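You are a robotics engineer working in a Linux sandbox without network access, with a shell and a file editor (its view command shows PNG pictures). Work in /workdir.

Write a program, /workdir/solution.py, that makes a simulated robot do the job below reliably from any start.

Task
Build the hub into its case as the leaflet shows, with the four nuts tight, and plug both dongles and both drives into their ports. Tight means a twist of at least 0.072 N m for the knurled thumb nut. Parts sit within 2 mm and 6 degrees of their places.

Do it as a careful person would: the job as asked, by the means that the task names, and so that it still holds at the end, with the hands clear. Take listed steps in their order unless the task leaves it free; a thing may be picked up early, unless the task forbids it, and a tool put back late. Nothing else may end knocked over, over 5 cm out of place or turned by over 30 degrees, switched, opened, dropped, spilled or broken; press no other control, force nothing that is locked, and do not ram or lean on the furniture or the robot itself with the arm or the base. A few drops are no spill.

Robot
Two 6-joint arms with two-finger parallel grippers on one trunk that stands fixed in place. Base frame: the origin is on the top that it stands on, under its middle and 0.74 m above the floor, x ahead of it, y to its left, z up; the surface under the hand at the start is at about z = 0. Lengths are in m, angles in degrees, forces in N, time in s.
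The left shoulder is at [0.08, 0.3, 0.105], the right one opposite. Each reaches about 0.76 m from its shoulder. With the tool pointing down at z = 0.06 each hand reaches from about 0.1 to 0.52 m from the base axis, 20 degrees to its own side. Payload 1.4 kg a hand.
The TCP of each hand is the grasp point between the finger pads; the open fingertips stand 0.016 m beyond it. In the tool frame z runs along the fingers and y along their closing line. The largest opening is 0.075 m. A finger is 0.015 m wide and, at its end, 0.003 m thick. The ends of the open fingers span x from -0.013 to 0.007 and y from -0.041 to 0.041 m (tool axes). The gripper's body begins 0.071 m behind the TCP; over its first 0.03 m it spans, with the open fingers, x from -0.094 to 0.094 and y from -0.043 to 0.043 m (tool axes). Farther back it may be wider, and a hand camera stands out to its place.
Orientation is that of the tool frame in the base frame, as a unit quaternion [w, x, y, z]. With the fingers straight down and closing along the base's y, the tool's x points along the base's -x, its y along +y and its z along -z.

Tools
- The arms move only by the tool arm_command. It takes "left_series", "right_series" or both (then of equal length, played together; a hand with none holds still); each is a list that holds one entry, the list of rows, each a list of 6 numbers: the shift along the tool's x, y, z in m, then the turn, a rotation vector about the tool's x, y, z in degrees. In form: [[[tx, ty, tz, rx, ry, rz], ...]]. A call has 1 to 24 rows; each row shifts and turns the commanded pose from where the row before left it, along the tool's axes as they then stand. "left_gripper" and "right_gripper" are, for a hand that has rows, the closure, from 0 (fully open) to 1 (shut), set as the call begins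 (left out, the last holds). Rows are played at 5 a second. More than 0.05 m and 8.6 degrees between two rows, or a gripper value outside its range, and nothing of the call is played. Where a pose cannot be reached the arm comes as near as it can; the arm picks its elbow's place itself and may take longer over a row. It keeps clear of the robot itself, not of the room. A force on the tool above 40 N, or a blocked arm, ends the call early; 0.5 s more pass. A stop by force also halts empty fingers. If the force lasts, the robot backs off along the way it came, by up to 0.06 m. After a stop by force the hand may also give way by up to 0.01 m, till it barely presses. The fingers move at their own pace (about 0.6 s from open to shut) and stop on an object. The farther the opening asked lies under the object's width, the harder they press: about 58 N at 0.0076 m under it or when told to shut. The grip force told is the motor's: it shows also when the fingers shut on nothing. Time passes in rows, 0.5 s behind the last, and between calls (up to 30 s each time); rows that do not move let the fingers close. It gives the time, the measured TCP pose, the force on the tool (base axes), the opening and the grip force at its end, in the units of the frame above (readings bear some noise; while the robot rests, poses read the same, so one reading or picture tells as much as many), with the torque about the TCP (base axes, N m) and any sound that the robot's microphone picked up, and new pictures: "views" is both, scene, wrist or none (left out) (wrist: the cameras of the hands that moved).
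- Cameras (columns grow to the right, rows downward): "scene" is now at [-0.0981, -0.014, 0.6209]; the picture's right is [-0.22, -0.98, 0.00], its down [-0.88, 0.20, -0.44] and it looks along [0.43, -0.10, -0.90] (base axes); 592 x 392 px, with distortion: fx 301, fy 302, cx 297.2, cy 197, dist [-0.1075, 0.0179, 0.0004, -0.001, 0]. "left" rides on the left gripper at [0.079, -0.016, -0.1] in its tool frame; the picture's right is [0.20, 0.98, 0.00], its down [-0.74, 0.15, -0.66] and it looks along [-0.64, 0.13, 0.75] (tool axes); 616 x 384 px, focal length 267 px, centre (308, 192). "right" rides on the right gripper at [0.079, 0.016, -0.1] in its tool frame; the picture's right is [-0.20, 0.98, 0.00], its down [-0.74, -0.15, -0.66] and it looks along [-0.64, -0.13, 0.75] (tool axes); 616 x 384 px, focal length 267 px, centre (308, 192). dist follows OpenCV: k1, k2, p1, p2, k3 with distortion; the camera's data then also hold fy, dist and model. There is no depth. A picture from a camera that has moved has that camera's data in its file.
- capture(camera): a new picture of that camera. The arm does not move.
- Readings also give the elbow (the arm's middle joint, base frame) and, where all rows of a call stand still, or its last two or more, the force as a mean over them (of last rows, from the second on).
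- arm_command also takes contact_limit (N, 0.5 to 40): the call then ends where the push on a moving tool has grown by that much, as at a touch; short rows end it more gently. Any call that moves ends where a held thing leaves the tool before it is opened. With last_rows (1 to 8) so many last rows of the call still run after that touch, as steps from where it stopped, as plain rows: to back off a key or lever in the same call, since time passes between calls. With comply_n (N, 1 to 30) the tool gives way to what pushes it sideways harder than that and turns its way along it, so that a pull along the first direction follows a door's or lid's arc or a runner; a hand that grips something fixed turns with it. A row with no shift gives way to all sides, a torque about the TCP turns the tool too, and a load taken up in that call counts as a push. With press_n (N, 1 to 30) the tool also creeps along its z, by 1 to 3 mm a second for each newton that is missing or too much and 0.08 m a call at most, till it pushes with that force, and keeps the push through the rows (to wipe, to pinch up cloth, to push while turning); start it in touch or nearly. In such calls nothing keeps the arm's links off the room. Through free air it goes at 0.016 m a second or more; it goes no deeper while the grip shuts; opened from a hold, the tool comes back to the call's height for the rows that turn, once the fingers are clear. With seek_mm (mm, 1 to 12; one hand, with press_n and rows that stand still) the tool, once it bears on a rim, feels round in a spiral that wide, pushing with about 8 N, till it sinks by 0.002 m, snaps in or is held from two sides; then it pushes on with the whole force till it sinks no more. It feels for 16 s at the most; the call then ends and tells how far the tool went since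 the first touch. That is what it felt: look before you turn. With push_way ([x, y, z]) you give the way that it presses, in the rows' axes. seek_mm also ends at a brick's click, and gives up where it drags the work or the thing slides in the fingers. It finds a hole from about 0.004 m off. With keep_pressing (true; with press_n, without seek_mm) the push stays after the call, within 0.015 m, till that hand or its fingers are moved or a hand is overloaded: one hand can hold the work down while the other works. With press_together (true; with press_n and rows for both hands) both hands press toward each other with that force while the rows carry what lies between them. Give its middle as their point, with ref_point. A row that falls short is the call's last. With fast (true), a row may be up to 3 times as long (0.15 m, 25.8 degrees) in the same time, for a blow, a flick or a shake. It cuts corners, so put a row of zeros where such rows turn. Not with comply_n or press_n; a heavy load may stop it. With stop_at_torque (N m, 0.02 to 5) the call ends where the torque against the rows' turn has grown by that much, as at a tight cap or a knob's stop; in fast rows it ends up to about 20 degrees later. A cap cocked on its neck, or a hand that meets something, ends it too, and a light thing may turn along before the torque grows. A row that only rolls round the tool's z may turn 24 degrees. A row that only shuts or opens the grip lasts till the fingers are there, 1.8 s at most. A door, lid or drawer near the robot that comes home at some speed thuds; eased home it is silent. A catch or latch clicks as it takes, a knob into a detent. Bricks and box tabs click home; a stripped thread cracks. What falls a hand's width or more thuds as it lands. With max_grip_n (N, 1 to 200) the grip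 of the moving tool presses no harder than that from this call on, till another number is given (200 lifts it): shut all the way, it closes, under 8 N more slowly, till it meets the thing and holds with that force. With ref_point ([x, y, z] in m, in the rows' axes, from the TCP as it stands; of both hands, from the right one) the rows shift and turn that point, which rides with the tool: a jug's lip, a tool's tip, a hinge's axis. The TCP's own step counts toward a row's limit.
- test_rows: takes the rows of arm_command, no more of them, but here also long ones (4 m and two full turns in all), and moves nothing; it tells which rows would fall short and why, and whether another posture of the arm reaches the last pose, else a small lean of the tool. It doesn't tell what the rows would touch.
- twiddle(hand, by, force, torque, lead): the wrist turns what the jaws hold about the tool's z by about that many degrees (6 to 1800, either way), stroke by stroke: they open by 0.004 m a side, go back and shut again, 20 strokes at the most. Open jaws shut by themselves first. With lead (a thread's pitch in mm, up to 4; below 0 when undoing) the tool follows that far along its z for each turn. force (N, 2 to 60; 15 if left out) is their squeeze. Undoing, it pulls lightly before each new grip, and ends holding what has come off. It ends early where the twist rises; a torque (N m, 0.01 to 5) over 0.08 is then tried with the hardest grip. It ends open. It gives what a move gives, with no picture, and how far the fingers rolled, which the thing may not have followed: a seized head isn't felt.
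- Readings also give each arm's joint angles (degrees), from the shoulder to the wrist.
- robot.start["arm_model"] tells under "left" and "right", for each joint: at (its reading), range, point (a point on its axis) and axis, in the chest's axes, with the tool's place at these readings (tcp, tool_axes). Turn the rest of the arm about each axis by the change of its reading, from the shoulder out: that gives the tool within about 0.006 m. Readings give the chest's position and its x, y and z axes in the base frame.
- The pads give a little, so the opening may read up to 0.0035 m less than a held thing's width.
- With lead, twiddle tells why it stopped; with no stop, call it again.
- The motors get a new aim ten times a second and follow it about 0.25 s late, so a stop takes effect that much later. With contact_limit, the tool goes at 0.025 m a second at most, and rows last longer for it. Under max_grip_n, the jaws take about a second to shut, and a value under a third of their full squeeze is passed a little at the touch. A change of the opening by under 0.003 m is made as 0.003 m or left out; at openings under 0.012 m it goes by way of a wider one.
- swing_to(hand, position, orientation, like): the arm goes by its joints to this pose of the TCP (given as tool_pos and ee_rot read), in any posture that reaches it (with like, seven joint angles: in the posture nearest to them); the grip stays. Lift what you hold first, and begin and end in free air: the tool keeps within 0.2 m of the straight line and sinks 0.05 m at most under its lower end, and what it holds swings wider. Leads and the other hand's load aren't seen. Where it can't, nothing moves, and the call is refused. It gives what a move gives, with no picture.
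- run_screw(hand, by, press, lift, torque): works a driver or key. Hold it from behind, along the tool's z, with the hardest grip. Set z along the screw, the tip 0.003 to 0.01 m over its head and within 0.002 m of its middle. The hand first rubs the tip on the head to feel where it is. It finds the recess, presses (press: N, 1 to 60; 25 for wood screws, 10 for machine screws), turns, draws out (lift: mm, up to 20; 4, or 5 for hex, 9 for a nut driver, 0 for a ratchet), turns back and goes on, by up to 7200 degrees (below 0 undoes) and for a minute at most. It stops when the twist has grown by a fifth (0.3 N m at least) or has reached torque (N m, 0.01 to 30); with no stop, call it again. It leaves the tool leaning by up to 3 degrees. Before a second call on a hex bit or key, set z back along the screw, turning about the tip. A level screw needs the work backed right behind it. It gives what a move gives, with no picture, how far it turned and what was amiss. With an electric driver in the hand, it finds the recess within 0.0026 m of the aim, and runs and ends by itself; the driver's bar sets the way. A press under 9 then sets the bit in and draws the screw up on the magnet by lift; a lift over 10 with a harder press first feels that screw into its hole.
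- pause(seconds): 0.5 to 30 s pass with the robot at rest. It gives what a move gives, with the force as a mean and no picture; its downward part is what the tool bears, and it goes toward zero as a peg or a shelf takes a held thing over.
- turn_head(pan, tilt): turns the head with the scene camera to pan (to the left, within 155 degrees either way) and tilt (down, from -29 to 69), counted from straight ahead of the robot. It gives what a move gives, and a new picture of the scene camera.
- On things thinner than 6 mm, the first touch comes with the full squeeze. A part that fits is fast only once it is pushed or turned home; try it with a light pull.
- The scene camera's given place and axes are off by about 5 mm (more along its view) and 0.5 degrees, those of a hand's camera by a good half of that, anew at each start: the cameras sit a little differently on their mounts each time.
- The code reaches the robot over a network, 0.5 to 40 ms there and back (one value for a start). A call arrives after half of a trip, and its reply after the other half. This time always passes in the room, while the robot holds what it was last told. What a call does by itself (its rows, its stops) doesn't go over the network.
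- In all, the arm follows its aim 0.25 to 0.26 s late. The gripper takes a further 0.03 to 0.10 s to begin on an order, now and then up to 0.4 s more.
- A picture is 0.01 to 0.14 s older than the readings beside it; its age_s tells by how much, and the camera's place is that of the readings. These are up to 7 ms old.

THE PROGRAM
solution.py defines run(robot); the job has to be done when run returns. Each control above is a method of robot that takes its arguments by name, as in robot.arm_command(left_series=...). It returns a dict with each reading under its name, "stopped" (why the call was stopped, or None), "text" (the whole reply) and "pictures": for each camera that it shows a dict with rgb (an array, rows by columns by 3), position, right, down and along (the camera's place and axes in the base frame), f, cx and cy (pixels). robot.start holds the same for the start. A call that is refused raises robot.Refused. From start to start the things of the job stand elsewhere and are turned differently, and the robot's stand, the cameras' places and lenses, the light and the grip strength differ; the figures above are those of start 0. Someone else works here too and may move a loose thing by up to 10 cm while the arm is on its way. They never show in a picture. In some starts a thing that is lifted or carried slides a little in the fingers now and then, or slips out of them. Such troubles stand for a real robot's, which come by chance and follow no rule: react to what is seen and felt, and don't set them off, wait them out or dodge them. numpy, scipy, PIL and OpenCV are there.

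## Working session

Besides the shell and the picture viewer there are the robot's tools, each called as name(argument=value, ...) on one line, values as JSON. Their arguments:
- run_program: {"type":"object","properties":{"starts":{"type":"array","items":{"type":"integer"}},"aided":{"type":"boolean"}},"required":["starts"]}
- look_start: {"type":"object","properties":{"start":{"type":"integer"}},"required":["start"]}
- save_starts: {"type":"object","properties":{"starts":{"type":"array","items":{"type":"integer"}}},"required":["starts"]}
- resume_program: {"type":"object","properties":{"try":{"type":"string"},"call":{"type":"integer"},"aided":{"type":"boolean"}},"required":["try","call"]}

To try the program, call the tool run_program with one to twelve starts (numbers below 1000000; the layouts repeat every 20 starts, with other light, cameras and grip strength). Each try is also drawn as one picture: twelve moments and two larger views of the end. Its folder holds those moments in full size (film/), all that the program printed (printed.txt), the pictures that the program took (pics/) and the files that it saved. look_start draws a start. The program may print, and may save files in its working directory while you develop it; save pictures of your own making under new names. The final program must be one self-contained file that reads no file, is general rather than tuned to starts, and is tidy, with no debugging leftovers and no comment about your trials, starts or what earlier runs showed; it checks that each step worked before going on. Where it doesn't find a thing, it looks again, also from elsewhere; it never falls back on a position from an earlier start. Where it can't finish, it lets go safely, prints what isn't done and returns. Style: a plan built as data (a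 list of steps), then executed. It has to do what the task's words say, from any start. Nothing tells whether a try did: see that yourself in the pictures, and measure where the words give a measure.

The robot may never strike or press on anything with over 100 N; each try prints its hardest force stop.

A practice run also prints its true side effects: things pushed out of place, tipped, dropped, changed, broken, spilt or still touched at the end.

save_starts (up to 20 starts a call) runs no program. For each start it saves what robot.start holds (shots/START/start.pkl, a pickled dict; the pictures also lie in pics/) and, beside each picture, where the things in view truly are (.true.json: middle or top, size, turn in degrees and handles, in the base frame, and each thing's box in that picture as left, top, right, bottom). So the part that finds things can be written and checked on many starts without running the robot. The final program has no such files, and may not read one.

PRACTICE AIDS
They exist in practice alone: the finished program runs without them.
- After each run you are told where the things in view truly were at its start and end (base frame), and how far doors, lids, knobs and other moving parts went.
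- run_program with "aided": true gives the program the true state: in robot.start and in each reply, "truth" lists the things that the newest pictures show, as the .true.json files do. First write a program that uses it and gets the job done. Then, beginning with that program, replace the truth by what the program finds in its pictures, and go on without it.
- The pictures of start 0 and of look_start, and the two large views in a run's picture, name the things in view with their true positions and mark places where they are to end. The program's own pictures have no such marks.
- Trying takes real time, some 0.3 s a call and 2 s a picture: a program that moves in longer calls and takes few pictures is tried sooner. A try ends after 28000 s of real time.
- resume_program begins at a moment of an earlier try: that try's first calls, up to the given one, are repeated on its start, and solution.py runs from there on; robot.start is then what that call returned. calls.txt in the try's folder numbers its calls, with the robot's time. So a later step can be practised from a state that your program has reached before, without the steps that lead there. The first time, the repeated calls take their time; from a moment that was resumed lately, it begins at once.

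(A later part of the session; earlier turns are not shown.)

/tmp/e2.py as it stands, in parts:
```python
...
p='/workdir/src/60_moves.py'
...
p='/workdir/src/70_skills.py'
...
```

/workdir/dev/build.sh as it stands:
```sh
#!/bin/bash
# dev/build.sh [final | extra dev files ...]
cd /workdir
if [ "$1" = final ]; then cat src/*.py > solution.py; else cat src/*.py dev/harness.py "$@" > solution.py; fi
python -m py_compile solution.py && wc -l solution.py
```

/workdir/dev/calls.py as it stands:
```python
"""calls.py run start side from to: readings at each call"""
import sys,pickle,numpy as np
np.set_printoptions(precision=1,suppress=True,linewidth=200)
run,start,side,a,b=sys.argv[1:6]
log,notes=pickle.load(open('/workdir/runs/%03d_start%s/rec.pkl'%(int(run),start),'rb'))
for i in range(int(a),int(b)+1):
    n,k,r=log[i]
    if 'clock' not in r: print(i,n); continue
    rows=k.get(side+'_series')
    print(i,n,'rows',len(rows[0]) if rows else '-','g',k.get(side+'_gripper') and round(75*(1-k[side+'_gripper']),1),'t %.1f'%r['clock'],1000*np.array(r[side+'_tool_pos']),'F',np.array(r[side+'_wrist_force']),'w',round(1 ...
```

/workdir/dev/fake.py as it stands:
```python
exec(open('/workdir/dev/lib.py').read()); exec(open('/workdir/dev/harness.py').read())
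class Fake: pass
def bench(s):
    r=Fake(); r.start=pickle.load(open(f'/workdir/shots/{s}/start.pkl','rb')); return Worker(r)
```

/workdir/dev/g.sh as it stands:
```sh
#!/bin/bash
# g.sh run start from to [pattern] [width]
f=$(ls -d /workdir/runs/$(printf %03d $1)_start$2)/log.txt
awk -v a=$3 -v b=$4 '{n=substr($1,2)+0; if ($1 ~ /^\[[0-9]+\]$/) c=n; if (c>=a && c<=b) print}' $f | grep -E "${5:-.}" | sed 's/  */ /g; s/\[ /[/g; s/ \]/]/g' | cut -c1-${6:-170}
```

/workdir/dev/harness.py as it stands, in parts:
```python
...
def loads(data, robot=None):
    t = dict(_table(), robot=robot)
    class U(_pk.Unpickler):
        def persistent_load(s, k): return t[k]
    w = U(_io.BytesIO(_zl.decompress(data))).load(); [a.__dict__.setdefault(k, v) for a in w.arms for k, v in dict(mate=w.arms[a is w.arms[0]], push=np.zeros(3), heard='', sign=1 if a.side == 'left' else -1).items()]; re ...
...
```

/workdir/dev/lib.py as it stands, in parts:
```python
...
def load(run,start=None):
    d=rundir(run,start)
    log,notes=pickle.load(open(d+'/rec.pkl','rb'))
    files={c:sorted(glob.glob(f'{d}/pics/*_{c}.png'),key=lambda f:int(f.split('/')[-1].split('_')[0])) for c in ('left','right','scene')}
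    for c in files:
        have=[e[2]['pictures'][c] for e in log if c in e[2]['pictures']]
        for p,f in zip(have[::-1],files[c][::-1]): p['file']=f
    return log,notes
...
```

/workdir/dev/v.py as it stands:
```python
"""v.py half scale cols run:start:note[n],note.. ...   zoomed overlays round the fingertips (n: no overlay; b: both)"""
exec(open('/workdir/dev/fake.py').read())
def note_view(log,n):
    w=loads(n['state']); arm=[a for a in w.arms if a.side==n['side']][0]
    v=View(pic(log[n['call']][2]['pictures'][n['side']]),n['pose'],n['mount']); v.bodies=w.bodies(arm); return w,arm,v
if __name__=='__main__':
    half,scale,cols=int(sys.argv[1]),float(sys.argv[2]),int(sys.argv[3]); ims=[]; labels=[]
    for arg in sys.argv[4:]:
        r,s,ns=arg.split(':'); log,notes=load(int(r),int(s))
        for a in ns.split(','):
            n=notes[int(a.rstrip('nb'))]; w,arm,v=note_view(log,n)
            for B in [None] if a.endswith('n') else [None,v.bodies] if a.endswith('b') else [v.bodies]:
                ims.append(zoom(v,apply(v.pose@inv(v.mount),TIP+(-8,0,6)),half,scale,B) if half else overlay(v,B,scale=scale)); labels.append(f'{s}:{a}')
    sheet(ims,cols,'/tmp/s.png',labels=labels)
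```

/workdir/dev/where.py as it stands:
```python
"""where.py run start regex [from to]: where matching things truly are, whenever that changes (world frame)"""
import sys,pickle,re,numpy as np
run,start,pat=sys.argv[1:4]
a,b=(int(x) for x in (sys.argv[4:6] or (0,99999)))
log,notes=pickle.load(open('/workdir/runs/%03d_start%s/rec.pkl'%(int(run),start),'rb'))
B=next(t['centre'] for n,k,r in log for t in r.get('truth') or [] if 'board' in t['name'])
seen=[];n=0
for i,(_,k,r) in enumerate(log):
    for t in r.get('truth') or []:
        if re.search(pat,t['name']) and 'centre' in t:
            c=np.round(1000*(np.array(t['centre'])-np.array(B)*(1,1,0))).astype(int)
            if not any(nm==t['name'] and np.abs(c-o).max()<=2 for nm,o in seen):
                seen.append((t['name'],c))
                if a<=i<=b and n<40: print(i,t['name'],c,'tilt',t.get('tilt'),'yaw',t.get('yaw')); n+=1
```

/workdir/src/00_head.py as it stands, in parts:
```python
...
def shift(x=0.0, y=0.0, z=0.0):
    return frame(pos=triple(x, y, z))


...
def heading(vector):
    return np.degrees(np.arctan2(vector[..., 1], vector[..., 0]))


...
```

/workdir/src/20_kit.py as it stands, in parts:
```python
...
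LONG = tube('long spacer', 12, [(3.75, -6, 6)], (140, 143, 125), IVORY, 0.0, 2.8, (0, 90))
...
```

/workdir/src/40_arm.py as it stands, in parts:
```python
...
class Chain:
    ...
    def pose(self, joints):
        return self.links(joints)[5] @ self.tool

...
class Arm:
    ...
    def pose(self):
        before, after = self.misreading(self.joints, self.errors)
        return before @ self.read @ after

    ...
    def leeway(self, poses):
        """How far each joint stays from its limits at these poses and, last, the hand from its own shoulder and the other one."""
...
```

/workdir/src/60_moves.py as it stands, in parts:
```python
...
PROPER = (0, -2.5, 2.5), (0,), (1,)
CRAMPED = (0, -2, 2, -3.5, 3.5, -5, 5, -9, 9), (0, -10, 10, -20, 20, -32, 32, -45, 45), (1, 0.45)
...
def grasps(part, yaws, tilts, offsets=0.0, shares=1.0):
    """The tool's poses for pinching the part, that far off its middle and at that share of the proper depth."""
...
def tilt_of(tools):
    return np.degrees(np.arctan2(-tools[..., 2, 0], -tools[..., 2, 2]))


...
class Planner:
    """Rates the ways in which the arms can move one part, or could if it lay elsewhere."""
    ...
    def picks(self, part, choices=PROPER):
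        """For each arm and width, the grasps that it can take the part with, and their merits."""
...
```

```bash
cd /workdir; dev/g.sh 33 26 36 49 . 150; python dev/calls.py 33 26 left 40 48; python dev/calls.py 33 26 right 40 48 | head -9
```

```text
[36] look right note 7 placed share 0.91 n 584 [3.16 -0.05 -0.03 -0.14 0.03 -0.03] [-0.07 -0.06 0. 0. 0. -0.07]
[36] errors [-4.08 6.52 -3.75 -0.11 -0.96 -0.61 -0.61 1.29 -0.84 3.08 -1.16 -1.75 0. 0.02 -0. 0.35 0.16 0. 0.39 0.03 0.54 0.15 -0.03 -0.01]
[38] look right note 8 placed share 0.72 n 502 [-0.97 0.58 0.56 0.01 0.12 0.05] [0. 0. 0. 0. 0. 0.]
[45] look right note 9 placed share 0.66 n 504 [-0.85 -0.04 0.49 -0.07 -0.09 0.1] [0. 0. 0. 0. 0. 0.]
[46] grip 4.7 6.6 21.4
[47] look right note 10 placed share 0.7 n 529 [-0.1 -0.3 0.18 0.01 0.07 0.09] [0. 0. 0. 0. 0. 0.]
[48] RES plain before -0.48 after -1.72 6.6 21.4 Fz -7.7 6.6
40 arm_command rows - g None t 80.8 [257.3 458.  192.6] F [ 0.3 -0.7 -0.5] w 0.0 44.7 
41 arm_command rows - g None t 83.1 [257.3 458.  192.5] F [ 0.4 -0.3  1. ] w 0.0 44.4 
42 arm_command rows - g None t 85.6 [257.4 457.8 192.5] F [ 1.2  0.  -0.2] w 0.0 44.4 
43 arm_command rows - g None t 88.0 [257.4 457.8 192.5] F [0.7 0.7 0.4] w 0.0 44.6 
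44 arm_command rows - g None t 90.3 [257.4 457.8 192.4] F [0.9 0.5 0.6] w 0.0 43.7 
45 capture
46 arm_command rows - g None t 91.8 [257.4 457.8 192.4] F [0.6 0.5 0.7] w 0.0 44.9 
47 capture
48 arm_command rows - g None t 93.6 [257.4 457.8 192.4] F [0.8 0.8 0.9] w 0.0 44.4 
40 arm_command rows 9 g None t 80.8 [250.9 -86.2  44.8] F [1.3 1.2 0.6] w 16.1 0.1 
41 arm_command rows 9 g None t 83.1 [250.5 -87.6  45.6] F [-0.4  1.2 -0.6] w 16.1 0.1 
42 arm_command rows 10 g None t 85.6 [252.2 -86.4  39. ] F [-0.1  0.3 -0.2] w 16.1 0.0 
43 arm_command rows 9 g None t 88.0 [251.1 -87.7  36. ] F [-0.3  0.1 -0.4] w 16.1 0.2 
44 arm_command rows 9 g None t 90.3 [250.4 -88.2  37.1] F [0.5 0.7 0.2] w 16.1 0.0 
45 capture
46 arm_command rows 1 g 4.7 t 91.8 [249.2 -87.1  37.1] F [0.5 0.2 0. ] w 6.6 21.4 
47 capture
48 arm_command rows 5 g None t 93.6 [248.7 -86.9  37.7] F [ 0.1 -1.4 -7.7] w 6.6 20.3 
```

```bash
cd /workdir; python dev/where.py 33 26 'short spacer' 44 70; python - <<'E'
import pickle,numpy as np
for run,s in ((33,26),(32,26),(32,31)):
    log,notes=pickle.load(open('/workdir/runs/%03d_start%s/rec.pkl'%(run,s),'rb'))
    B=next(t['centre'] for n,k,r in log for t in r.get('truth') or [] if 'board' in t['name'])
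    c0={(33,26):56,(32,26):217,(32,31):106}[run,s]
    for i in range(c0,c0+14):
        print(run,s,i,[(tuple(np.round(1000*(np.array(t['centre'])-np.array(B)*(1,1,0))).astype(int).tolist()),t['tilt']) for t in log[i][2].get('truth') or [] if t['name']=='short spacer'],log[i][2].get('heard',''))
E
```

```text
56 short spacer [-116 -140   22] tilt 1 yaw -85.0
33 26 56 [((-115, 105, 20), 0), ((-115, 141, 20), 0), ((-115, -105, 20), 0), ((-116, -140, 22), 1)] 
33 26 57 [((-115, 105, 19), 0), ((-115, 141, 19), 0), ((-115, -105, 19), 0), ((-116, -140, 21), 1)] 
33 26 58 [((-115, 105, 19), 0), ((-115, 141, 19), 0), ((-115, -105, 19), 0), ((-116, -140, 21), 1)] 
33 26 59 [((-115, 105, 19), 0), ((-115, 141, 19), 0), ((-115, -105, 19), 0), ((-116, -140, 21), 1)] 
33 26 60 [((-115, 105, 19), 0), ((-115, 141, 19), 0), ((-115, -105, 19), 0), ((-116, -140, 21), 1)] 
33 26 61 [((-115, 105, 19), 0), ((-115, 141, 19), 0), ((-115, -105, 19), 0), ((-116, -140, 21), 1)] 
33 26 62 [((-115, 105, 19), 0), ((-115, 141, 19), 0), ((-115, -105, 19), 0), ((-116, -140, 21), 1)] 
33 26 63 [((-115, 105, 19), 0), ((-115, 141, 19), 0), ((-115, -105, 19), 0), ((-116, -140, 21), 1)] 
33 26 64 [((-115, 105, 19), 0), ((-115, 141, 19), 0), ((-115, -105, 19), 0), ((-116, -140, 21), 1)] 
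33 26 65 [((-115, 105, 19), 0), ((-115, 141, 19), 0), ((-115, -105, 19), 0), ((-116, -140, 21), 1)] 
33 26 66 [((-115, 105, 19), 0), ((-115, 141, 19), 0), ((-115, -105, 19), 0), ((-116, -140, 21), 1)] 
33 26 67 [((-115, 105, 19), 0), ((-115, 141, 19), 0), ((-115, -105, 19), 0), ((-116, -140, 21), 1)] 
33 26 68 [((-115, 105, 19), 0), ((-115, 141, 19), 0), ((-115, -105, 19), 0), ((-116, -140, 21), 1)] 
33 26 69 [((-115, 105, 19), 0), ((-115, 141, 19), 0), ((-115, -105, 19), 0), ((-116, -140, 21), 1)] 
32 26 217 [((-114, 106, 21), 4), ((-34, -24, 36), 0), ((-115, -105, 19), 0), ((-33, 23, 36), 0)] 
32 26 218 [((-114, 106, 21), 2), ((-34, -24, 36), 0), ((-115, -105, 19), 0), ((-33, 23, 36), 0)] 
32 26 219 [((-114, 106, 21), 2), ((-34, -24, 36), 0), ((-115, -105, 19), 0), ((-33, 23, 36), 0)] 
32 26 220 [((-114, 106, 21), 2), ((-34, -24, 36), 0), ((-115, -105, 19), 0), ((-33, 23, 36), 0)] 
32 26 221 [((-114, 106, 21), 2), ((-34, -24, 36), 0), ((-115, -105, 19), 0), ((-33, 23, 36), 0)] 
32 26 222 [((-114, 106, 21), 2), ((-34, -24, 36), 0), ((-115, -105, 19), 0), ((-33, 23, 36), 0)] 
32 26 223 [((-114, 106, 21), 2), ((-34, -24, 36), 0), ((-115, -105, 19), 0), ((-33, 23, 36), 0)] 
32 26 224 [((-114, 106, 21), 2), ((-34, -24, 36), 0), ((-115, -105, 19), 0), ((-33, 23, 36), 0)] 
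32 26 225 [((-114, 106, 21), 2), ((-34, -24, 36), 0), ((-115, -105, 19), 0), ((-33, 23, 36), 0)] 
32 26 226 [((-114, 106, 21), 2), ((-34, -24, 36), 0), ((-115, -105, 19), 0), ((-33, 23, 36), 0)] 
32 26 227 [((-114, 106, 21), 2), ((-34, -24, 36), 0), ((-115, -105, 19), 0), ((-33, 23, 36), 0)] 
32 26 228 [((-114, 106, 21), 2), ((-34, -24, 36), 0), ((-33, 23, 36), 0)] 
32 26 229 [((-114, 106, 21), 2), ((-34, -24, 36), 0), ((-33, 23, 36), 0)] 
32 26 230 [((-114, 106, 21), 2), ((-34, -24, 36), 0), ((-115, -105, 19), 0), ((-33, 23, 36), 0)] 
32 31 106 [((-115, 105, 22), 1), ((-115, 141, 22), 1), ((-117, -104, 24), 4), ((-115, -141, 22), 1)] 
32 31 107 [((-115, 105, 19), 0), ((-115, 141, 19), 0), ((-115, -106, 19), 0), ((-114, -141, 19), 0)] 
32 31 108 [((-115, 105, 19), 0), ((-115, 141, 19), 0), ((-115, -106, 19), 0), ((-114, -141, 19), 0)] 
32 31 109 [((-115, 105, 19), 0), ((-115, 141, 19), 0), ((-115, -106, 19), 0), ((-114, -141, 19), 0)] 
32 31 110 [((-115, 105, 19), 0), ((-115, 141, 19), 0), ((-115, -106, 19), 0), ((-114, -141, 19), 0)] 
32 31 111 [((-115, 105, 19), 0), ((-115, 141, 19), 0), ((-115, -106, 19), 0), ((-114, -141, 19), 0)] 
32 31 112 [((-115, 105, 19), 0), ((-115, 141, 19), 0), ((-115, -106, 19), 0), ((-114, -141, 19), 0)] 
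32 31 113 [((-115, 105, 19), 0), ((-115, 141, 19), 0), ((-115, -106, 19), 0), ((-114, -141, 19), 0)] 
32 31 114 [((-115, 105, 19), 0), ((-115, 141, 19), 0), ((-115, -106, 19), 0), ((-114, -141, 19), 0)] 
32 31 115 [((-115, 105, 19), 0), ((-115, 141, 19), 0), ((-115, -106, 19), 0), ((-114, -141, 19), 0)] 
32 31 116 [((-115, 105, 19), 0), ((-115, 141, 19), 0), ((-115, -106, 19), 0), ((-114, -141, 19), 0)] 
32 31 117 [((-115, 105, 19), 0), ((-115, 141, 19), 0), ((-115, -106, 19), 0), ((-114, -141, 19), 0)] 
32 31 118 [((-115, 105, 19), 0), ((-115, 141, 19), 0), ((-115, -106, 19), 0), ((-114, -141, 19), 0)] 
32 31 119 [((-115, 105, 19), 0), ((-115, 141, 19), 0), ((-115, -106, 19), 0), ((-114, -141, 19), 0)] 
```

```bash
cd /workdir; grep -H 'RETRY' runs/0{2[0-9],3[0-2]}_start*/log.txt | sed 's/runs\///; s/\/log.txt:\[[0-9]*\] RETRY//' | sort | uniq -c | cut -c1-110; grep -l 'left the tool' runs/*/log.txt; for d in runs/0{2[0-9],3[0-2]}_start*; do grep -c '^\[[0-9]*\]   pick' $d/log.txt; done | awk '{s+=$1} END {print s, "picks"}'
```

```text
      3 027_start0 there is no way for the hand
      1 027_start3 the long spacer is not where it was
      1 027_start9 the long spacer is not where it was
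      1 029_start21 the nut has slipped out of the fingers
      2 029_start22 the nut does not get tight
      7 029_start23 no hand can take the nut
      2 029_start24 the nut does not get tight
      1 029_start28 the nut is not where it was
      4 029_start29 no hand can take the dongle
      1 029_start29 the dongle is not at its seat
      2 029_start29 the left arm did not get through
      7 029_start31 the left arm did not get through
      1 029_start39 the dongle is not at its seat
      6 029_start39 the dongle is not to be found
      1 029_start39 the nut is not where it was
      7 030_start22 no hand can move the long spacer
      6 030_start23 the dongle is not to be found
      1 030_start23 the left arm did not get through
      1 030_start23 the nut is not where it was
      1 030_start26 the hub is not at its seat
      6 030_start26 the hub is not to be found
      6 030_start27 the blue drive is not to be found
      1 030_start27 the blue drive is not where it was
      1 030_start27 the jaws did not close on the nut
      1 030_start27 the left arm did not get through
      6 030_start29 the dongle is not to be found
      1 030_start29 the left arm did not get through
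      7 030_start31 no hand can move the long spacer
      7 030_start32 the dongle is not to be found
      2 030_start32 the left arm did not get through
      6 030_start33 the dongle is not to be found
      1 030_start33 the jaws did not close on the long spacer
      1 030_start33 the left arm did not get through
      1 030_start33 the nut has slipped out of the fingers
      1 030_start33 the right arm did not get through
      6 030_start36 the dongle is not to be found
      1 030_start36 the dongle is not where it was
      2 030_start36 the right arm did not get through
      6 030_start39 the dongle is not to be found
      1 030_start39 the dongle is not where it was
      1 030_start39 the left arm did not get through
      1 032_start22 the jaws did not close on the long spacer
      2 032_start22 the left arm did not get through
      1 032_start22 the long spacer is not at its seat
      3 032_start22 the long spacer is not to be found
      7 032_start23 no hand can move the dongle
      1 032_start23 the dongle has slipped out of the fingers
      1 032_start23 the jaws did not close on the nut
      1 032_start23 the right arm did not get through
      1 032_start26 the short spacer has slipped out of the fingers
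      7 032_start26 the short spacer is not to be found
      1 032_start27 the long spacer is not where it was
      1 032_start29 the short spacer has slipped out of the fingers
      7 032_start29 the short spacer is not to be found
      1 032_start29 the short spacer is not where it was
      1 032_start31 the short spacer has slipped out of the fingers
      7 032_start31 the short spacer is not to be found
      1 032_start32 the long spacer is not at its seat
      1 032_start33 the long spacer is not where it was
      1 032_start36 the nut is not to be found
runs/029_start21/log.txt
runs/032_start23/log.txt
runs/032_start26/log.txt
runs/032_start29/log.txt
runs/032_start31/log.txt
539 picks
```

```bash
cd /workdir; dev/g.sh 32 22 312 374 . 170 | grep -v 'stops so far' | grep -v '] look ' | head -50; python dev/where.py 32 22 'long spacer' 312 380
```

```text
[312] ! arm_command None ['left hand out of reach, approached as far as the arm can: row 2 (row 2: the arm would meet the other arm; short by 0.003 m and 0.0 degrees)', '
[312] TROUBLE in pick : the left arm did not get through
[312] RETRY the left arm did not get through
[314] ! arm_command None ['the left forearm leant on something, up to 11 N: ']
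[314] pick long spacer right [-148.62 -163.44 6.05] lean 0.0 yaw,tilt [90. 5.] -> [13.4 23.4 47.1] [45. 5.] merit -3.57
[315] ! arm_command None ['the left forearm leant on something, up to 13 N: ']
[320] locate long spacer note 110 share 0.4 n 17 [-151.14 -166.81 6.05] [-2.53 -3.38 0. 0. 0. 0.]
[324] grip 4.7 5.0 0.0
[324] TROUBLE in pick : the jaws did not close on the long spacer
[324] RETRY the jaws did not close on the long spacer
[336] identify long spacer [-153.83 -163.06 6.05] | 0 0.08 0.93 [-153.39 -162.99] 0 | 90 -0.30 0.47 [-152.28 -164.92] 33
[336] pick long spacer left [-153.39 -162.99 6.05] lean 0.0 yaw,tilt [-15. 30.] -> [13.4 23.4 47.1] [-0. 30.] merit -20.1
[341] locate long spacer note 116 share 0.9 n 27 [-148.18 -163.4 6.05] [5.21 -0.41 0. 0. 0. 0.]
[348] grip 4.7 6.5 10.0
[350] load note 118 share 0.7 n 7 [-4.91 0. 20.12] [0.56 -0.14 0.03 0. 0.02 -0.]
[354] load note 120 share 0.33 n 18 [-4.93 0.01 20.09] [0. 0.01 0.04 -0. -0. 0.]
[358] approached [-0.38 -0.43 -0.43] trim [0.15 0.67 2.46]
[358] peck 0.0 0.0
[359] pecked [-0.49 -0.88 6.31] [0.6 -0.4 0.5]
[360] down [-0.84 -0.15 -4.76] [0.71 -2. 3.8]
[361] grip 14.5 14.5 0.1
[364] locate long spacer note 122 share 0.86 n 33 [13.57 23.6 50.42] [0.01 0.15 3.32 0. 0. 0.]
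[364] confirm 0.86 33 [0.01 0.15 3.32]
[366] locate long spacer note 124 share 0.24 n 48 [12.84 23.92 47.1] [0. 0. 0. 0. 0. 0.]
[366] confirm 0.24 48 [0. 0. 0.]
[369] locate long spacer note 126 share 0.36 n 66 [13.19 22.62 47.1] [0. 0. 0. 0. 0. 0.]
[369] confirm 0.36 66 [0. 0. 0.]
[371] locate long spacer note 128 share 0.25 n 54 [13.54 23.3 47.1] [0. 0. 0. 0. 0. 0.]
[371] confirm 0.25 54 [0. 0. 0.]
[373] locate long spacer note 130 share 0.25 n 56 [13.5 23.43 47.1] [0. 0. 0. 0. 0. 0.]
[373] confirm 0.25 56 [0. 0. 0.]
[373] RETRY the long spacer is not at its seat
351 long spacer [-154 -163   22] tilt 0 yaw -35.0
352 long spacer [ 4 19 75] tilt 1 yaw -20.0
353 long spacer [ 4 20 72] tilt 1 yaw -20.0
355 long spacer [ 7 22 70] tilt 1 yaw -19.0
359 long spacer [ 8 24 61] tilt 1 yaw -19.0
360 long spacer [ 8 23 53] tilt 1 yaw -19.0
```

```bash
cd /workdir; dev/g.sh 32 22 296 313 . 260 | grep -v 'stops so far' | grep -v '] look ' | head -30; grep -h 'identify long' runs/032_start22/log.txt | head -5 | cut -c1-150; python dev/where.py 32 22 'long spacer' 0 350 | grep -E '\-16[0-9]'; python dev/v.py 45 3 4 32:22:110b,116b,118b,120b
```

```text
[296] down [-0.21 0.02 -2.06] [0.1 -0.6 1.]
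[297] grip 14.5 14.5 0.1
[300] locate long spacer note 106 share 0.88 n 22 [13.88 -23.24 46.97] [0.19 -0.55 -0.13 0. 0. 0.]
[300] confirm 0.88 22 [0.19 -0.55 -0.13]
[300] CHECKPOINT 8
[300] STEP 8 stack long spacer [23.4 23.4 15.6]
[300] pick long spacer left [-154.61 -162.81 6.05] lean 0.0 yaw,tilt [165. -38.] -> [13.4 23.4 47.1] [45. -38.] merit -15.39
[305] ! arm_command None ['left hand out of reach, approached as far as the arm can: row 1 (row 1: the arm would meet the other arm; short by 0.007 m and 1.0 degrees)']
[306] TROUBLE in fly : the left arm did not get through
[306] RETRY the left arm did not get through
[308] pick long spacer left [-154.61 -162.81 6.05] lean 0.0 yaw,tilt [-15. 34.] -> [13.4 23.4 47.1] [-90. 34.] merit -15.47
[310] ! arm_command None ['the left forearm leant on something, up to 5 N: ']
[311] locate long spacer note 108 share 0.85 n 23 [-148.62 -163.44 6.05] [5.99 -0.63 0. 0. 0. 0.]
[312] ! arm_command None ['left hand out of reach, approached as far as the arm can: row 2 (row 2: the arm would meet the other arm; short by 0.003 m and 0.0 degrees)', 'the left forearm leant on something, up to 5 N: ']
[312] TROUBLE in pick : the left arm did not get through
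[312] RETRY the left arm did not get through
[47]    identify long spacer [-71.74  15.51  16.25] | 0 0.77 0.83 [-70.32  14.84] 0 | 90 0.05 0.34 [-68.55  13.9 ] 59
[53]    identify long spacer [-159.25 -167.42    6.05] | 0 0.46 0.93 [-154.61 -162.81] 0 | 90 -0.04 0.57 [-154.68 -162.59] 3
[59]    identify long spacer [-145.35  -95.37   16.25] | 0 0.82 0.94 [-140.78  -93.35] 0 | 90 0.01 0.44 [-140.33  -91.1 ] -9
[99]    identify long spacer [-179.23  134.1     6.05] | 0 0.30 0.94 [-175.19  134.9 ] 0 | 90 -0.38 0.00 [-178.23  134.1 ] 105
[336]    identify long spacer [-153.83 -163.06    6.05] | 0 0.08 0.93 [-153.39 -162.99] 0 | 90 -0.30 0.47 [-152.28 -164.92] 33
12 long spacer [-155 -163    6] tilt 0 yaw -33.0
```

View /tmp/s.png

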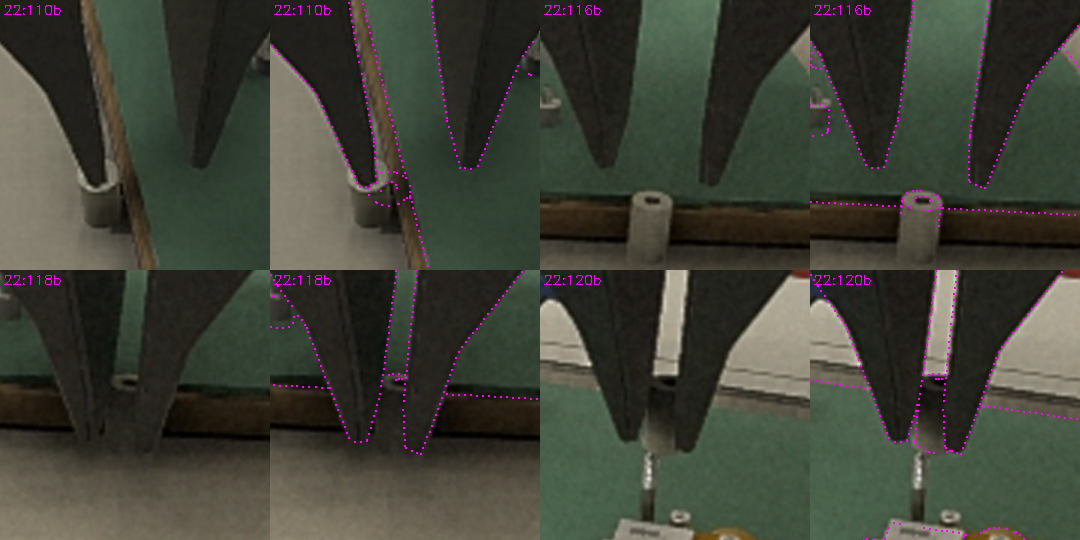

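```bash
cd /workdir; python - <<'E'
import pickle,numpy as np,glob
log,notes=pickle.load(open('/workdir/runs/032_start22/rec.pkl','rb'))
print(log[0][2]['arm_model']['left']['range'])
for i in (305,309,310,312,314,315,340,345):
    r=log[i][2]
    if 'left_elbow' in r: print(i,r['left_joint angles'],r['left_elbow'],r['left_tool_pos'],r['right_elbow'])
E
grep -h 'pick long\|RETRY\|TROUBLE' runs/031_start2/log.txt | cut -c1-170; echo; grep -c 'leant' runs/0{2[0-9],3[0-3]}_start*/log.txt | grep -v ':0'; grep -c 'would meet' runs/0{2[0-9],3[0-3]}_start*/log.txt | grep -v ':0';  dev/g.sh 32 22 330 352 'leant|would' 200
```

```text
[[-148.0, 173.0], [-88.0, 118.0], [0.0, 0.0], [2.0, 175.0], [-88.0, 88.0], [2.0, 178.0], [-118.0, 118.0]]
305 [86.4, 46.1, 0.0, 67.7, 58.3, 123.7, -100.9] [0.0731, 0.0899, 0.288] [0.2188, -0.1838, 0.0586] [0.0251, -0.2721, 0.3611]
309 [82.2, 59.0, 0.0, 35.1, 74.7, 117.6, 43.3] [0.093, 0.0562, 0.241] [0.1788, -0.1975, 0.0461] [0.025, -0.271, 0.361]
310 [83.1, 54.2, 0.0, 45.8, 67.0, 118.5, 61.9] [0.0879, 0.067, 0.2591] [0.1676, -0.2099, 0.0383] [0.025, -0.271, 0.361]
312 [83.1, 53.7, 0.0, 46.9, 66.4, 118.9, 62.0] [0.0881, 0.069, 0.261] [0.1683, -0.209, 0.0385] [0.025, -0.271, 0.361]
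314 [83.1, 54.7, 0.0, 42.2, 76.0, 118.9, 62.0] [0.0882, 0.0659, 0.257] [0.1656, -0.1858, 0.0483] [0.025, -0.271, 0.361]
315 [45.6, 29.1, 0.0, 73.3, 66.6, 110.5, 41.7] [0.1641, 0.194, 0.336] [0.3715, 0.0253, 0.0996] [0.025, -0.271, 0.361]
340 [83.3, 54.7, 0.0, 41.6, 72.2, 115.1, 62.1] [0.088, 0.066, 0.2581] [0.1552, -0.2058, 0.05] [0.0188, -0.2651, 0.3591]
345 [82.1, 55.2, 0.0, 45.6, 67.8, 115.1, 61.0] [0.092, 0.0661, 0.2559] [0.166, -0.2056, 0.0286] [0.0188, -0.2651, 0.3591]

runs/029_start22/log.txt:4
runs/031_start19/log.txt:1
runs/032_start22/log.txt:4
runs/029_start29/log.txt:2
runs/029_start31/log.txt:9
runs/029_start33/log.txt:1
runs/032_start22/log.txt:2
runs/032_start36/log.txt:3
runs/033_start31/log.txt:1
```

```bash
cd /workdir; head -5 runs/031_start2/log.txt | cut -c1-200; grep -c . runs/031_start2/log.txt; grep -hE 'pick|STEP|ENDED' runs/031_start2/log.txt | cut -c1-170 | head -20;  grep -h 'leant\|would meet' runs/031_start19/log.txt runs/032_start36/log.txt runs/029_start22/log.txt | cut -c1-230; python - <<'E'
import pickle,numpy as np,glob,re
# closest approach of the forearm's line to the mast, and inward swing, for all calls with / without a lean
rows=[]
for d in sorted(glob.glob('/workdir/runs/03[0-3]_start*')+glob.glob('/workdir/runs/029_start*')):
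    try: log,notes=pickle.load(open(d+'/rec.pkl','rb'))
    except Exception: continue
    for i,(n,k,r) in enumerate(log):
        for s,g in (('left',1),('right',-1)):
            if s+'_series' in k and s+'_joint angles' in r:
                j=r[s+'_joint angles']; lean=any('leant' in key and s in key for key in r); meet=any('would meet' in str(key)+str(r[key]) and s in key for key in r if key!='text')
                rows.append((d[-11:],i,s,j[0],j[1],j[3],r[s+'_elbow'],r[s+'_tool_pos'],lean,meet))
print([x[:6]+x[6:8] for x in rows if x[8]][:12])
for s in ('left','right'):
    big=sorted([x for x in rows if x[2]==s and not x[8] and not x[9] and abs(x[7][1])<0.25],key=lambda x:-abs(x[3]))[:6]
    for x in big: print(x)
E
```

```text
[1]     grip 75.0 75.1 0.1
[3]     grip 12 11.5 0.0
[5]     grip 40 39.6 0.1
[6]   mount left [  84.02  -17.02 -100.9 ] 0.97
[10]     look left note 0 placed share 0.86 n 697 [ -8.4  -13.1   -2.99  -2.31   0.78  -2.35] [ 0.1  -0.06  0.    0.    0.    0.05]
43
[49]   pick dongle left [ 70.  110.   22.5] lean 0.0 yaw,tilt [-0. 30.] -> [-21.85  41.5   43.95] [-90.  30.] merit -5.39
[144]   pick dongle right [  70.  -110.    22.5] lean 0.0 yaw,tilt [-0. 30.] -> [  1.85 -41.5   43.95] [90. 30.] merit -3.77
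[7]    ! arm_command stopped in row 21 (right hand): the arm was blocked (forearm on something outside); the commanded pose is now the measured one ['the right forearm leant on something, up to 14 N: ', 'stops so far: 1', 'stopped
[62]    ! arm_command None ["right hand out of reach, approached as far as the arm can: row 15 (row 15: the arm would meet the robot's body; short by 0.001 m and 6.0 degrees)"]
[63]    ! arm_command None ["right hand out of reach, approached as far as the arm can: row 1 (row 1: the arm would meet the robot's body; short by 0.005 m and 3.0 degrees)"]
[64]    ! arm_command None ["right hand out of reach, approached as far as the arm can: row 3 (row 3: the arm would meet the robot's body; short by 0.001 m and 6.0 degrees)"]
[298]    ! arm_command None ['the left forearm leant on something, up to 4 N: ']
[301]    ! arm_command None ['the left forearm leant on something, up to 5 N: ']
[305]    ! arm_command None ['the left forearm leant on something, up to 4 N: ']
[307]    ! arm_command None ['the left forearm leant on something, up to 4 N: ']
[('029_start22', 298, 'left', 83.4, 53.3, 47.5, [0.086, 0.07, 0.2631], [0.1663, -0.2062, 0.0388]), ('029_start22', 301, 'left', 83.4, 54.0, 47.1, [0.087, 0.068, 0.2599], [0.1666, -0.2091, 0.035]), ('029_start22', 305, 'left', 83.4, 52.4, 50.6, [0.086, 0.072, 0.2661], [0.1651, -0.2075, 0.0326]), ('029_start22', 307, 'left', 83.4, 53.3, 47.0, [0.0862, 0.0699, 0.263], [0.1641, -0.1993, 0.0401]), ('031_start19', 7, 'right', -49.7, 10.7, 79.4, [0.105, -0.353, 0.364], [0.2768, -0.5363, 0.1798]), ('032_start22', 310, 'left', 83.1, 54.2, 45.8, [0.0879, 0.067, 0.2591], [0.1676, -0.2099, 0.0383]), ('032_start22', 312, 'left', 83.1, 53.7, 46.9, [0.0881, 0.069, 0.261], [0.1683, -0.209, 0.0385]), ('032_start22', 314, 'left',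 83.1, 54.7, 42.2, [0.0882, 0.0659, 0.257], [0.1656, -0.1858, 0.0483]), ('032_start22', 315, 'left', 45.6, 29.1, 73.3, [0.1641, 0.194, 0.336], [0.3715, 0.0253, 0.0996])]
('030_start32', 1107, 'left', 95.8, -36.6, 149.4, [0.074, 0.4369, 0.3172], [0.1571, 0.0916, 0.098], False, False)
('030_start32', 1584, 'left', 92.9, -28.2, 147.0, [0.0649, 0.4051, 0.338], [0.1804, 0.1274, 0.0868], False, False)
('030_start32', 1705, 'left', 91.6, -17.0, 128.4, [0.0621, 0.3571, 0.357], [0.1636, 0.1178, 0.117], False, False)
('030_start32', 1108, 'left', 89.1, -17.8, 134.2, [0.0588, 0.3612, 0.3561], [0.1705, 0.0655, 0.0986], False, False)
('029_start33', 61, 'left', 88.4, 36.9, 70.7, [0.0649, 0.1209, 0.3159], [0.2011, -0.1508, 0.1126], False, False)
('029_start31', 278, 'left', 88.0, 44.6, 39.2, [0.067, 0.0949, 0.2931], [0.1359, -0.1706, 0.1465], False, False)
('032_start31', 110, 'right', 114.4, -14.5, 137.4, [0.0791, -0.3421, 0.3609], [0.1116, -0.1336, 0.087], False, False)
('032_start31', 52, 'right', 93.0, -30.3, 139.2, [0.0659, -0.413, 0.3331], [0.0885, -0.1222, 0.0715], False, False)
('032_start31', 287, 'right', 92.9, -26.3, 144.0, [0.065, -0.3969, 0.342], [0.1805, -0.1282, 0.0943], False, False)
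('030_start31', 52, 'right', 92.7, -30.4, 139.2, [0.0648, -0.4129, 0.3328], [0.089, -0.1232, 0.0716], False, False)
('029_start31', 51, 'right', 92.5, -30.0, 139.3, [0.065, -0.4121, 0.3341], [0.0883, -0.1225, 0.07], False, False)
('030_start33', 1777, 'right', 90.4, -17.0, 140.7, [0.0601, -0.3569, 0.357], [0.1953, -0.1257, 0.0932], False, False)
```

```bash
cd /workdir; dev/build.sh >/dev/null; cat > /tmp/t.py <<'E'
exec(open('/workdir/dev/fake.py').read())
w=loads(open('/workdir/runs/032_start22/state_8_300.bin','rb').read())
part=[p for p in w.loose if p.kind is LONG][0]; print(part.pose[:3,3],[a.foot for a in w.arms])
P=Planner(w,part)
for name,ch in (('proper',PROPER),('cramped',CRAMPED)):
    for arm,width,holds,merits in P.picks(part,ch):
        o=np.argsort(-merits)[:6]; T=part.pose@holds[o]
        print(name,arm.side,len(merits),[(round(float(heading(-t[:3,0]))),round(float(tilt_of(t))),round(float(m),1)) for t,m in zip(T,merits[o])])
arm=w.arms[1]
for yaw in (-30,-15,0,15,30,150,165,180,195):
    for tilt in (-38,-30,-20,-10,0,10,20,30,38):
        T=grasps(part,np.array([yaw]),np.array([tilt]),np.array([0.]))
        L=np.minimum(arm.leeway(T),arm.leeway(shift(z=6)@T))[0]
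        if L.min()>-12: print(yaw,tilt,L.round(0))
E
OMP_NUM_THREADS=1 python /tmp/t.py; grep -h 'pick long' runs/0{2[0-9],30,32}_start{2,22,0,11,31,13,33,16,36}/log.txt 2>/dev/null | awk -F'merit' '$2<-8' | cut -c1-150
```

```text
[-154.61 -162.81    6.05] [array([-261.36,  347.97,   64.1 ]), array([-259.21, -252.02,   64.1 ])]
proper left 8 [(-15, 38, -6.4), (-15, 34, -6.4), (165, -38, -6.5), (-15, 38, -8.4), (-15, 34, -8.5), (-30, 38, -10.2)]
cramped left 76 [(-15, 38, -6.0), (-15, 34, -6.0), (-15, 38, -6.9), (-15, 34, -6.9), (-15, 38, -7.2), (-15, 34, -7.2)]
-30 -38 [151. 102.  28.  21.  60.  92.   5.  29.]
-30 -30 [154.  94.  25.  24.  63.  88.   7.  29.]
-30 -20 [158.  83.  21.  27.  67.  81.   8.  29.]
-30 -10 [157.  74.  17.  29.  73.  74.   6.  29.]
-30 0 [149.  65.  14.  30.  80.  66.   2.  29.]
-30 10 [139.  58.  12.  30.  71.  55.  -2.  27.]
-30 20 [126.  55.  10.  29.  61.  43.  -5.  25.]
-30 30 [112.  56.  10.  25.  51.  28.  -7.  23.]
-30 38 [101.  61.  10.  22.  44.  14.  -8.  23.]
-15 -38 [159.  99.  33.  18.  64.  98.  10.  29.]
-15 -30 [160.  98.  29.  21.  66.  95.  12.  29.]
-15 -20 [157.  87.  24.  25.  70.  90.  12.  29.]
-15 -10 [153.  77.  20.  29.  74.  84.   7.  29.]
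-15 0 [147.  67.  15.  31.  80.  78.   4.  29.]
-15 10 [138.  58.  12.  32.  73.  70.  -1.  27.]
-15 20 [127.  52.   9.  32.  63.  59.  -6.  26.]
-15 30 [112.  49.   7.  30.  52.  46. -10.  26.]
0 -38 [154.  96.  37.  15.  68. 105.  13.  29.]
0 -30 [153. 101.  33.  19.  70. 102.  15.  29.]
0 -20 [151.  90.  27.  24.  72.  98.  10.  29.]
0 -10 [148.  80.  22.  28.  75.  94.   3.  29.]
0 0 [143.  69.  16.  32.  80.  90.  -4.  29.]
0 10 [137.  58.  12.  34.  75.  84.  -8.  28.]
0 20 [128.  48.   7.  35.  66.  76. -10.  28.]
15 -38 [147.  94.  40.  13.  73. 110.  16.  29.]
15 -30 [146. 102.  35.  18.  74. 109.  18.  29.]
15 -20 [144.  92.  29.  23.  75. 107.   9.  29.]
15 -10 [143.  81.  23.  28.  77. 104.  -1.  29.]
15 0 [140.  70.  17.  32.  80. 101. -10.  29.]
30 -38 [139.  93.  42.  12.  77. 116.  17.  27.]
30 -30 [138. 101.  37.  17.  77. 116.  19.  27.]
30 -20 [138.  93.  30.  23.  78. 115.   8.  27.]
30 -10 [137.  82.  24.  28.  79. 114.  -3.  28.]
150 -38 [75. 83. 10. 29. 52. 66. -9. 23.]
150 -30 [81. 74.  9. 29. 56. 58. -9. 23.]
150 -20 [90. 65.  8. 29. 63. 47. -9. 25.]
150 -10 [102.  58.   8.  28.  71.  34.  -9.  27.]
150 0 [116.  56.  10.  26.  79.  20.  -8.  29.]
150 10 [129.  58.  12.  23.  70.   6.  -8.  29.]
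150 20 [142.  65.  15.  19.  62.  -8.  -8.  29.]
[293]   pick long spacer left [-154.59 -162.78    6.05] lean 0.0 yaw,tilt [-15.  34.] -> [13.4 23.4 47.1] [15. 34.] merit -11.0
[298]   pick long spacer left [-155.84   78.09    3.75] lean 90.0 yaw,tilt [177.8 -38. ] -> [-125.    -50.     13.94] [-120.   10.] merit -30.94
[300]   pick long spacer left [-155.84   78.09    3.75] lean 90.0 yaw,tilt [177.8  -5. ] -> [-125.    -50.     13.95] [-120.   10.] merit -32.15
[259]   pick long spacer left [-154.2  -123.66    6.05] lean 0.0 yaw,tilt [-0. 34.] -> [ 13.4 -23.4  47.1] [-90.  34.] merit -9.16
[264]   pick long spacer left [-154.2  -123.66    6.05] lean 0.0 yaw,tilt [-0. 34.] -> [ 13.4 -23.4  47.1] [-90.  34.] merit -13.51
[267]   pick long spacer left [-154.2  -123.66    6.05] lean 0.0 yaw,tilt [180. -30.] -> [ 13.4 -23.4  47.1] [ 45. -30.] merit -13.61
[270]   pick long spacer left [-154.2  -123.66    6.05] lean 0.0 yaw,tilt [-15.  34.] -> [ 13.4 -23.4  47.1] [-75.  34.] merit -17.34
[273]   pick long spacer left [-154.2  -123.66    6.05] lean 0.0 yaw,tilt [180.  -5.] -> [ 13.4 -23.4  47.1] [15. -5.] merit -17.88
[276]   pick long spacer left [-154.2  -123.66    6.05] lean 0.0 yaw,tilt [180. -30.] -> [ 13.4 -23.4  47.1] [ 45. -30.] merit -20.01
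[428]   pick long spacer right [-155.78  -32.48    3.75] lean 90.0 yaw,tilt [179.89  -5.  ] -> [-125.     50.     13.95] [60. -5.] merit -30.26
[300]   pick long spacer left [-154.61 -162.81    6.05] lean 0.0 yaw,tilt [165. -38.] -> [13.4 23.4 47.1] [ 45. -38.] merit -15.39
[308]   pick long spacer left [-154.61 -162.81    6.05] lean 0.0 yaw,tilt [-15.  34.] -> [13.4 23.4 47.1] [-90.  34.] merit -15.47
[336]   pick long spacer left [-153.39 -162.99    6.05] lean 0.0 yaw,tilt [-15.  30.] -> [13.4 23.4 47.1] [-0. 30.] merit -20.1
[369]   pick long spacer left [-205.85 -152.88    6.05] lean 0.0 yaw,tilt [-90.  25.] -> [13.4 23.4 47.1] [-0. 25.] merit -9.84
[435]   pick long spacer right [-155.8   -32.48    3.75] lean 90.0 yaw,tilt [179.84  -5.  ] -> [-125.     50.     13.95] [60. -5.] merit -30.43
```

```bash
cd /workdir; grep -nE 'STEP 1[3-5]' runs/032_start23/log.txt; awk '/STEP 14/{f=1} f' runs/032_start23/log.txt | grep -v 'stops so far' | grep -vE '\] +look |approached' | sed 's/  */ /g; s/\[ /[/g; s/ \]/]/g' | cut -c1-170 | head -50; python dev/where.py 32 23 'dongle|drive' 1000 1400 | head -24
```

```text
403:[788] STEP 13 screw nut [23.4 23.4 29.1]
500:[1041] STEP 14 plug_in dongle [-11.85  41.5   12.45]
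604:[1240] STEP 15 plug_in dongle [ 11.85 -41.5   12.45]
[1041] STEP 14 plug_in dongle [-11.85 41.5 12.45]
[1041] pick dongle left [70. 110. 22.5] lean 0.0 yaw,tilt [-0. 38.] -> [-21.85 41.5 43.95] [-90. 38.] merit -8.34
[1046] locate dongle note 232 share 0.89 n 95 [70.54 109.63 22.5] [0.54 -0.37 0. 0. 0. 0.19]
[1051] grip 5.8 13.8 46.6
[1053] load note 234 share 0.55 n 53 [1.82 -0.01 12.38] [-0.71 -0.01 -0.04 0. -0.22 0.]
[1054] TROUBLE in pick : the dongle has slipped out of the fingers
[1054] RETRY the dongle has slipped out of the fingers
[1056] grip 21.8 21.8 0.1
[1066] identify dongle [81.3 113.16 13.7] | 0 -0.06 0.27 [67.78 102.43] 0
[1074] identify dongle [11.76 235.31 3.5] | 0 -0.27 0.06 [-0.66 222.89] -90
[1080] identify dongle [67.52 146.58 13.7] | 0 -0.02 0.09 [55.1 159.] -60
[1087] identify dongle [20.62 129.76 13.7] | 0 -0.05 0.19 [8.2 127.69] 60
[1095] identify dongle [-4.73 282.01 3.5] | 0 0.03 0.00 [-2.66 284.08] 180
[1106] identify dongle [85.24 102.02 13.7] | 0 -0.02 0.38 [73.12 108.28] 0
[1115] identify dongle [10.36 282.23 3.5] | 0 0.02 0.00 [0.01 286.37] -165
[1125] identify dongle [28.27 0.17 13.7] | 0 0.00 0.04 [17.92 -1.9] 75
[1134] identify dongle [35.58 -158.28 13.7] | 0 -0.02 0.42 [41.91 -145.54] -2
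[1145] identify dongle [11.3 -138.28 13.7] | 0 -0.00 0.09 [23.72 -150.7] -15
[1157] identify dongle [-18.16 280.86 3.5] | 0 0.02 0.00 [-20.23 280.86] 0
[1167] identify dongle [151.64 66. 3.5] | 0 0.00 0.10 [161.99 53.58] 180
[1176] identify dongle [92.95 107.33 13.7] | 0 -0.10 0.37 [77.92 117.75] -91
[1185] identify dongle [49.65 -155.36 13.7] | 0 0.01 0.72 [55.44 -163.62] -177
[1185] pick dongle right [70. -110. 22.5] lean 0.0 yaw,tilt [-0. 10.] -> [-100. 50. 14.83] [-30. 10.] merit -8.48
[1187] locate dongle note 290 share 0.9 n 99 [70.23 -109.85 22.5] [0.23 0.15 0. 0. 0. -0.28]
[1193] grip 5.8 14.0 41.0
[1195] load note 292 share 0.9 n 76 [0.44 -0.01 11.57] [0.39 -0.01 -0.01 0. 0.28 0.]
[1198] load note 294 share 0.91 n 78 [0.37 -0.03 11.6] [0.07 -0.02 -0.02 0. 0.13 0.]
[1201] grip 22.0 22.1 0.0
[1202] pick dongle left [-99.51 50.59 13.7] lean 0.0 yaw,tilt [-30.1 34.] -> [-21.85 41.5 43.95] [-90. 34.] merit -5.94
[1207] locate dongle note 296 share 0.82 n 97 [-99.62 50.3 13.7] [0.05 -0.3 0. 0. 0. 0.77]
[1213] grip 5.8 13.8 40.7
[1215] load note 298 share 0.81 n 72 [3.28 -0.04 14.44] [2.04 -0.04 0.08 0. 0.48 0.]
[1219] load note 300 share 0.76 n 68 [3.26 -0.01 14.46] [0.04 0.03 -0. 0. 0.46 0.]
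[1223] peck 0.0 0.0
[1231] ! arm_command None ['heard: snap']
[1231] pushed [2.02 2.85 4.71 9.95] [9.98 -2.19 0.57 -0.46 0.04 -0.3] snap
[1235] grip 21.8 21.8 0.1
[1240] locate dongle note 302 share 0.76 n 30 [-21.93 41.48 43.9] [0.11 0. -0.05 0. 0. 0.]
[1240] confirm 0.76 30 [0. -0.11 -0.05]
[1240] CHECKPOINT 15
[1240] STEP 15 plug_in dongle [11.85 -41.5 12.45]
[1240] TROUBLE in fetch : no hand can move the dongle
[1240] RETRY no hand can move the dongle
[1244] TROUBLE in fetch : no hand can move the dongle
[1244] RETRY no hand can move the dongle
[1248] TROUBLE in fetch : no hand can move the dongle
[1248] RETRY no hand can move the dongle
[1252] TROUBLE in fetch : no hand can move the dongle
[1252] RETRY no hand can move the dongle
[1256] TROUBLE in fetch : no hand can move the dongle
1054 short dongle [ 76 110  34] tilt 88 yaw -90.0
1196 short dongle [  74 -110   34] tilt 89 yaw -90.0
1197 short dongle [-94  48  28] tilt 89 yaw -121.0
1199 short dongle [-96  47  21] tilt 89 yaw -121.0
1200 short dongle [-95  47  16] tilt 90 yaw -120.0
1216 short dongle [-95  49  24] tilt 90 yaw -120.0
1217 short dongle [-20  51  46] tilt 91 yaw 178.0
1220 short dongle [-22  48  44] tilt 91 yaw 178.0
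1224 short dongle [-22  44  44] tilt 91 yaw 179.0
1225 short dongle [-23  41  44] tilt 91 yaw 179.0
1231 short dongle [-24  33  45] tilt 92 yaw 178.0
```

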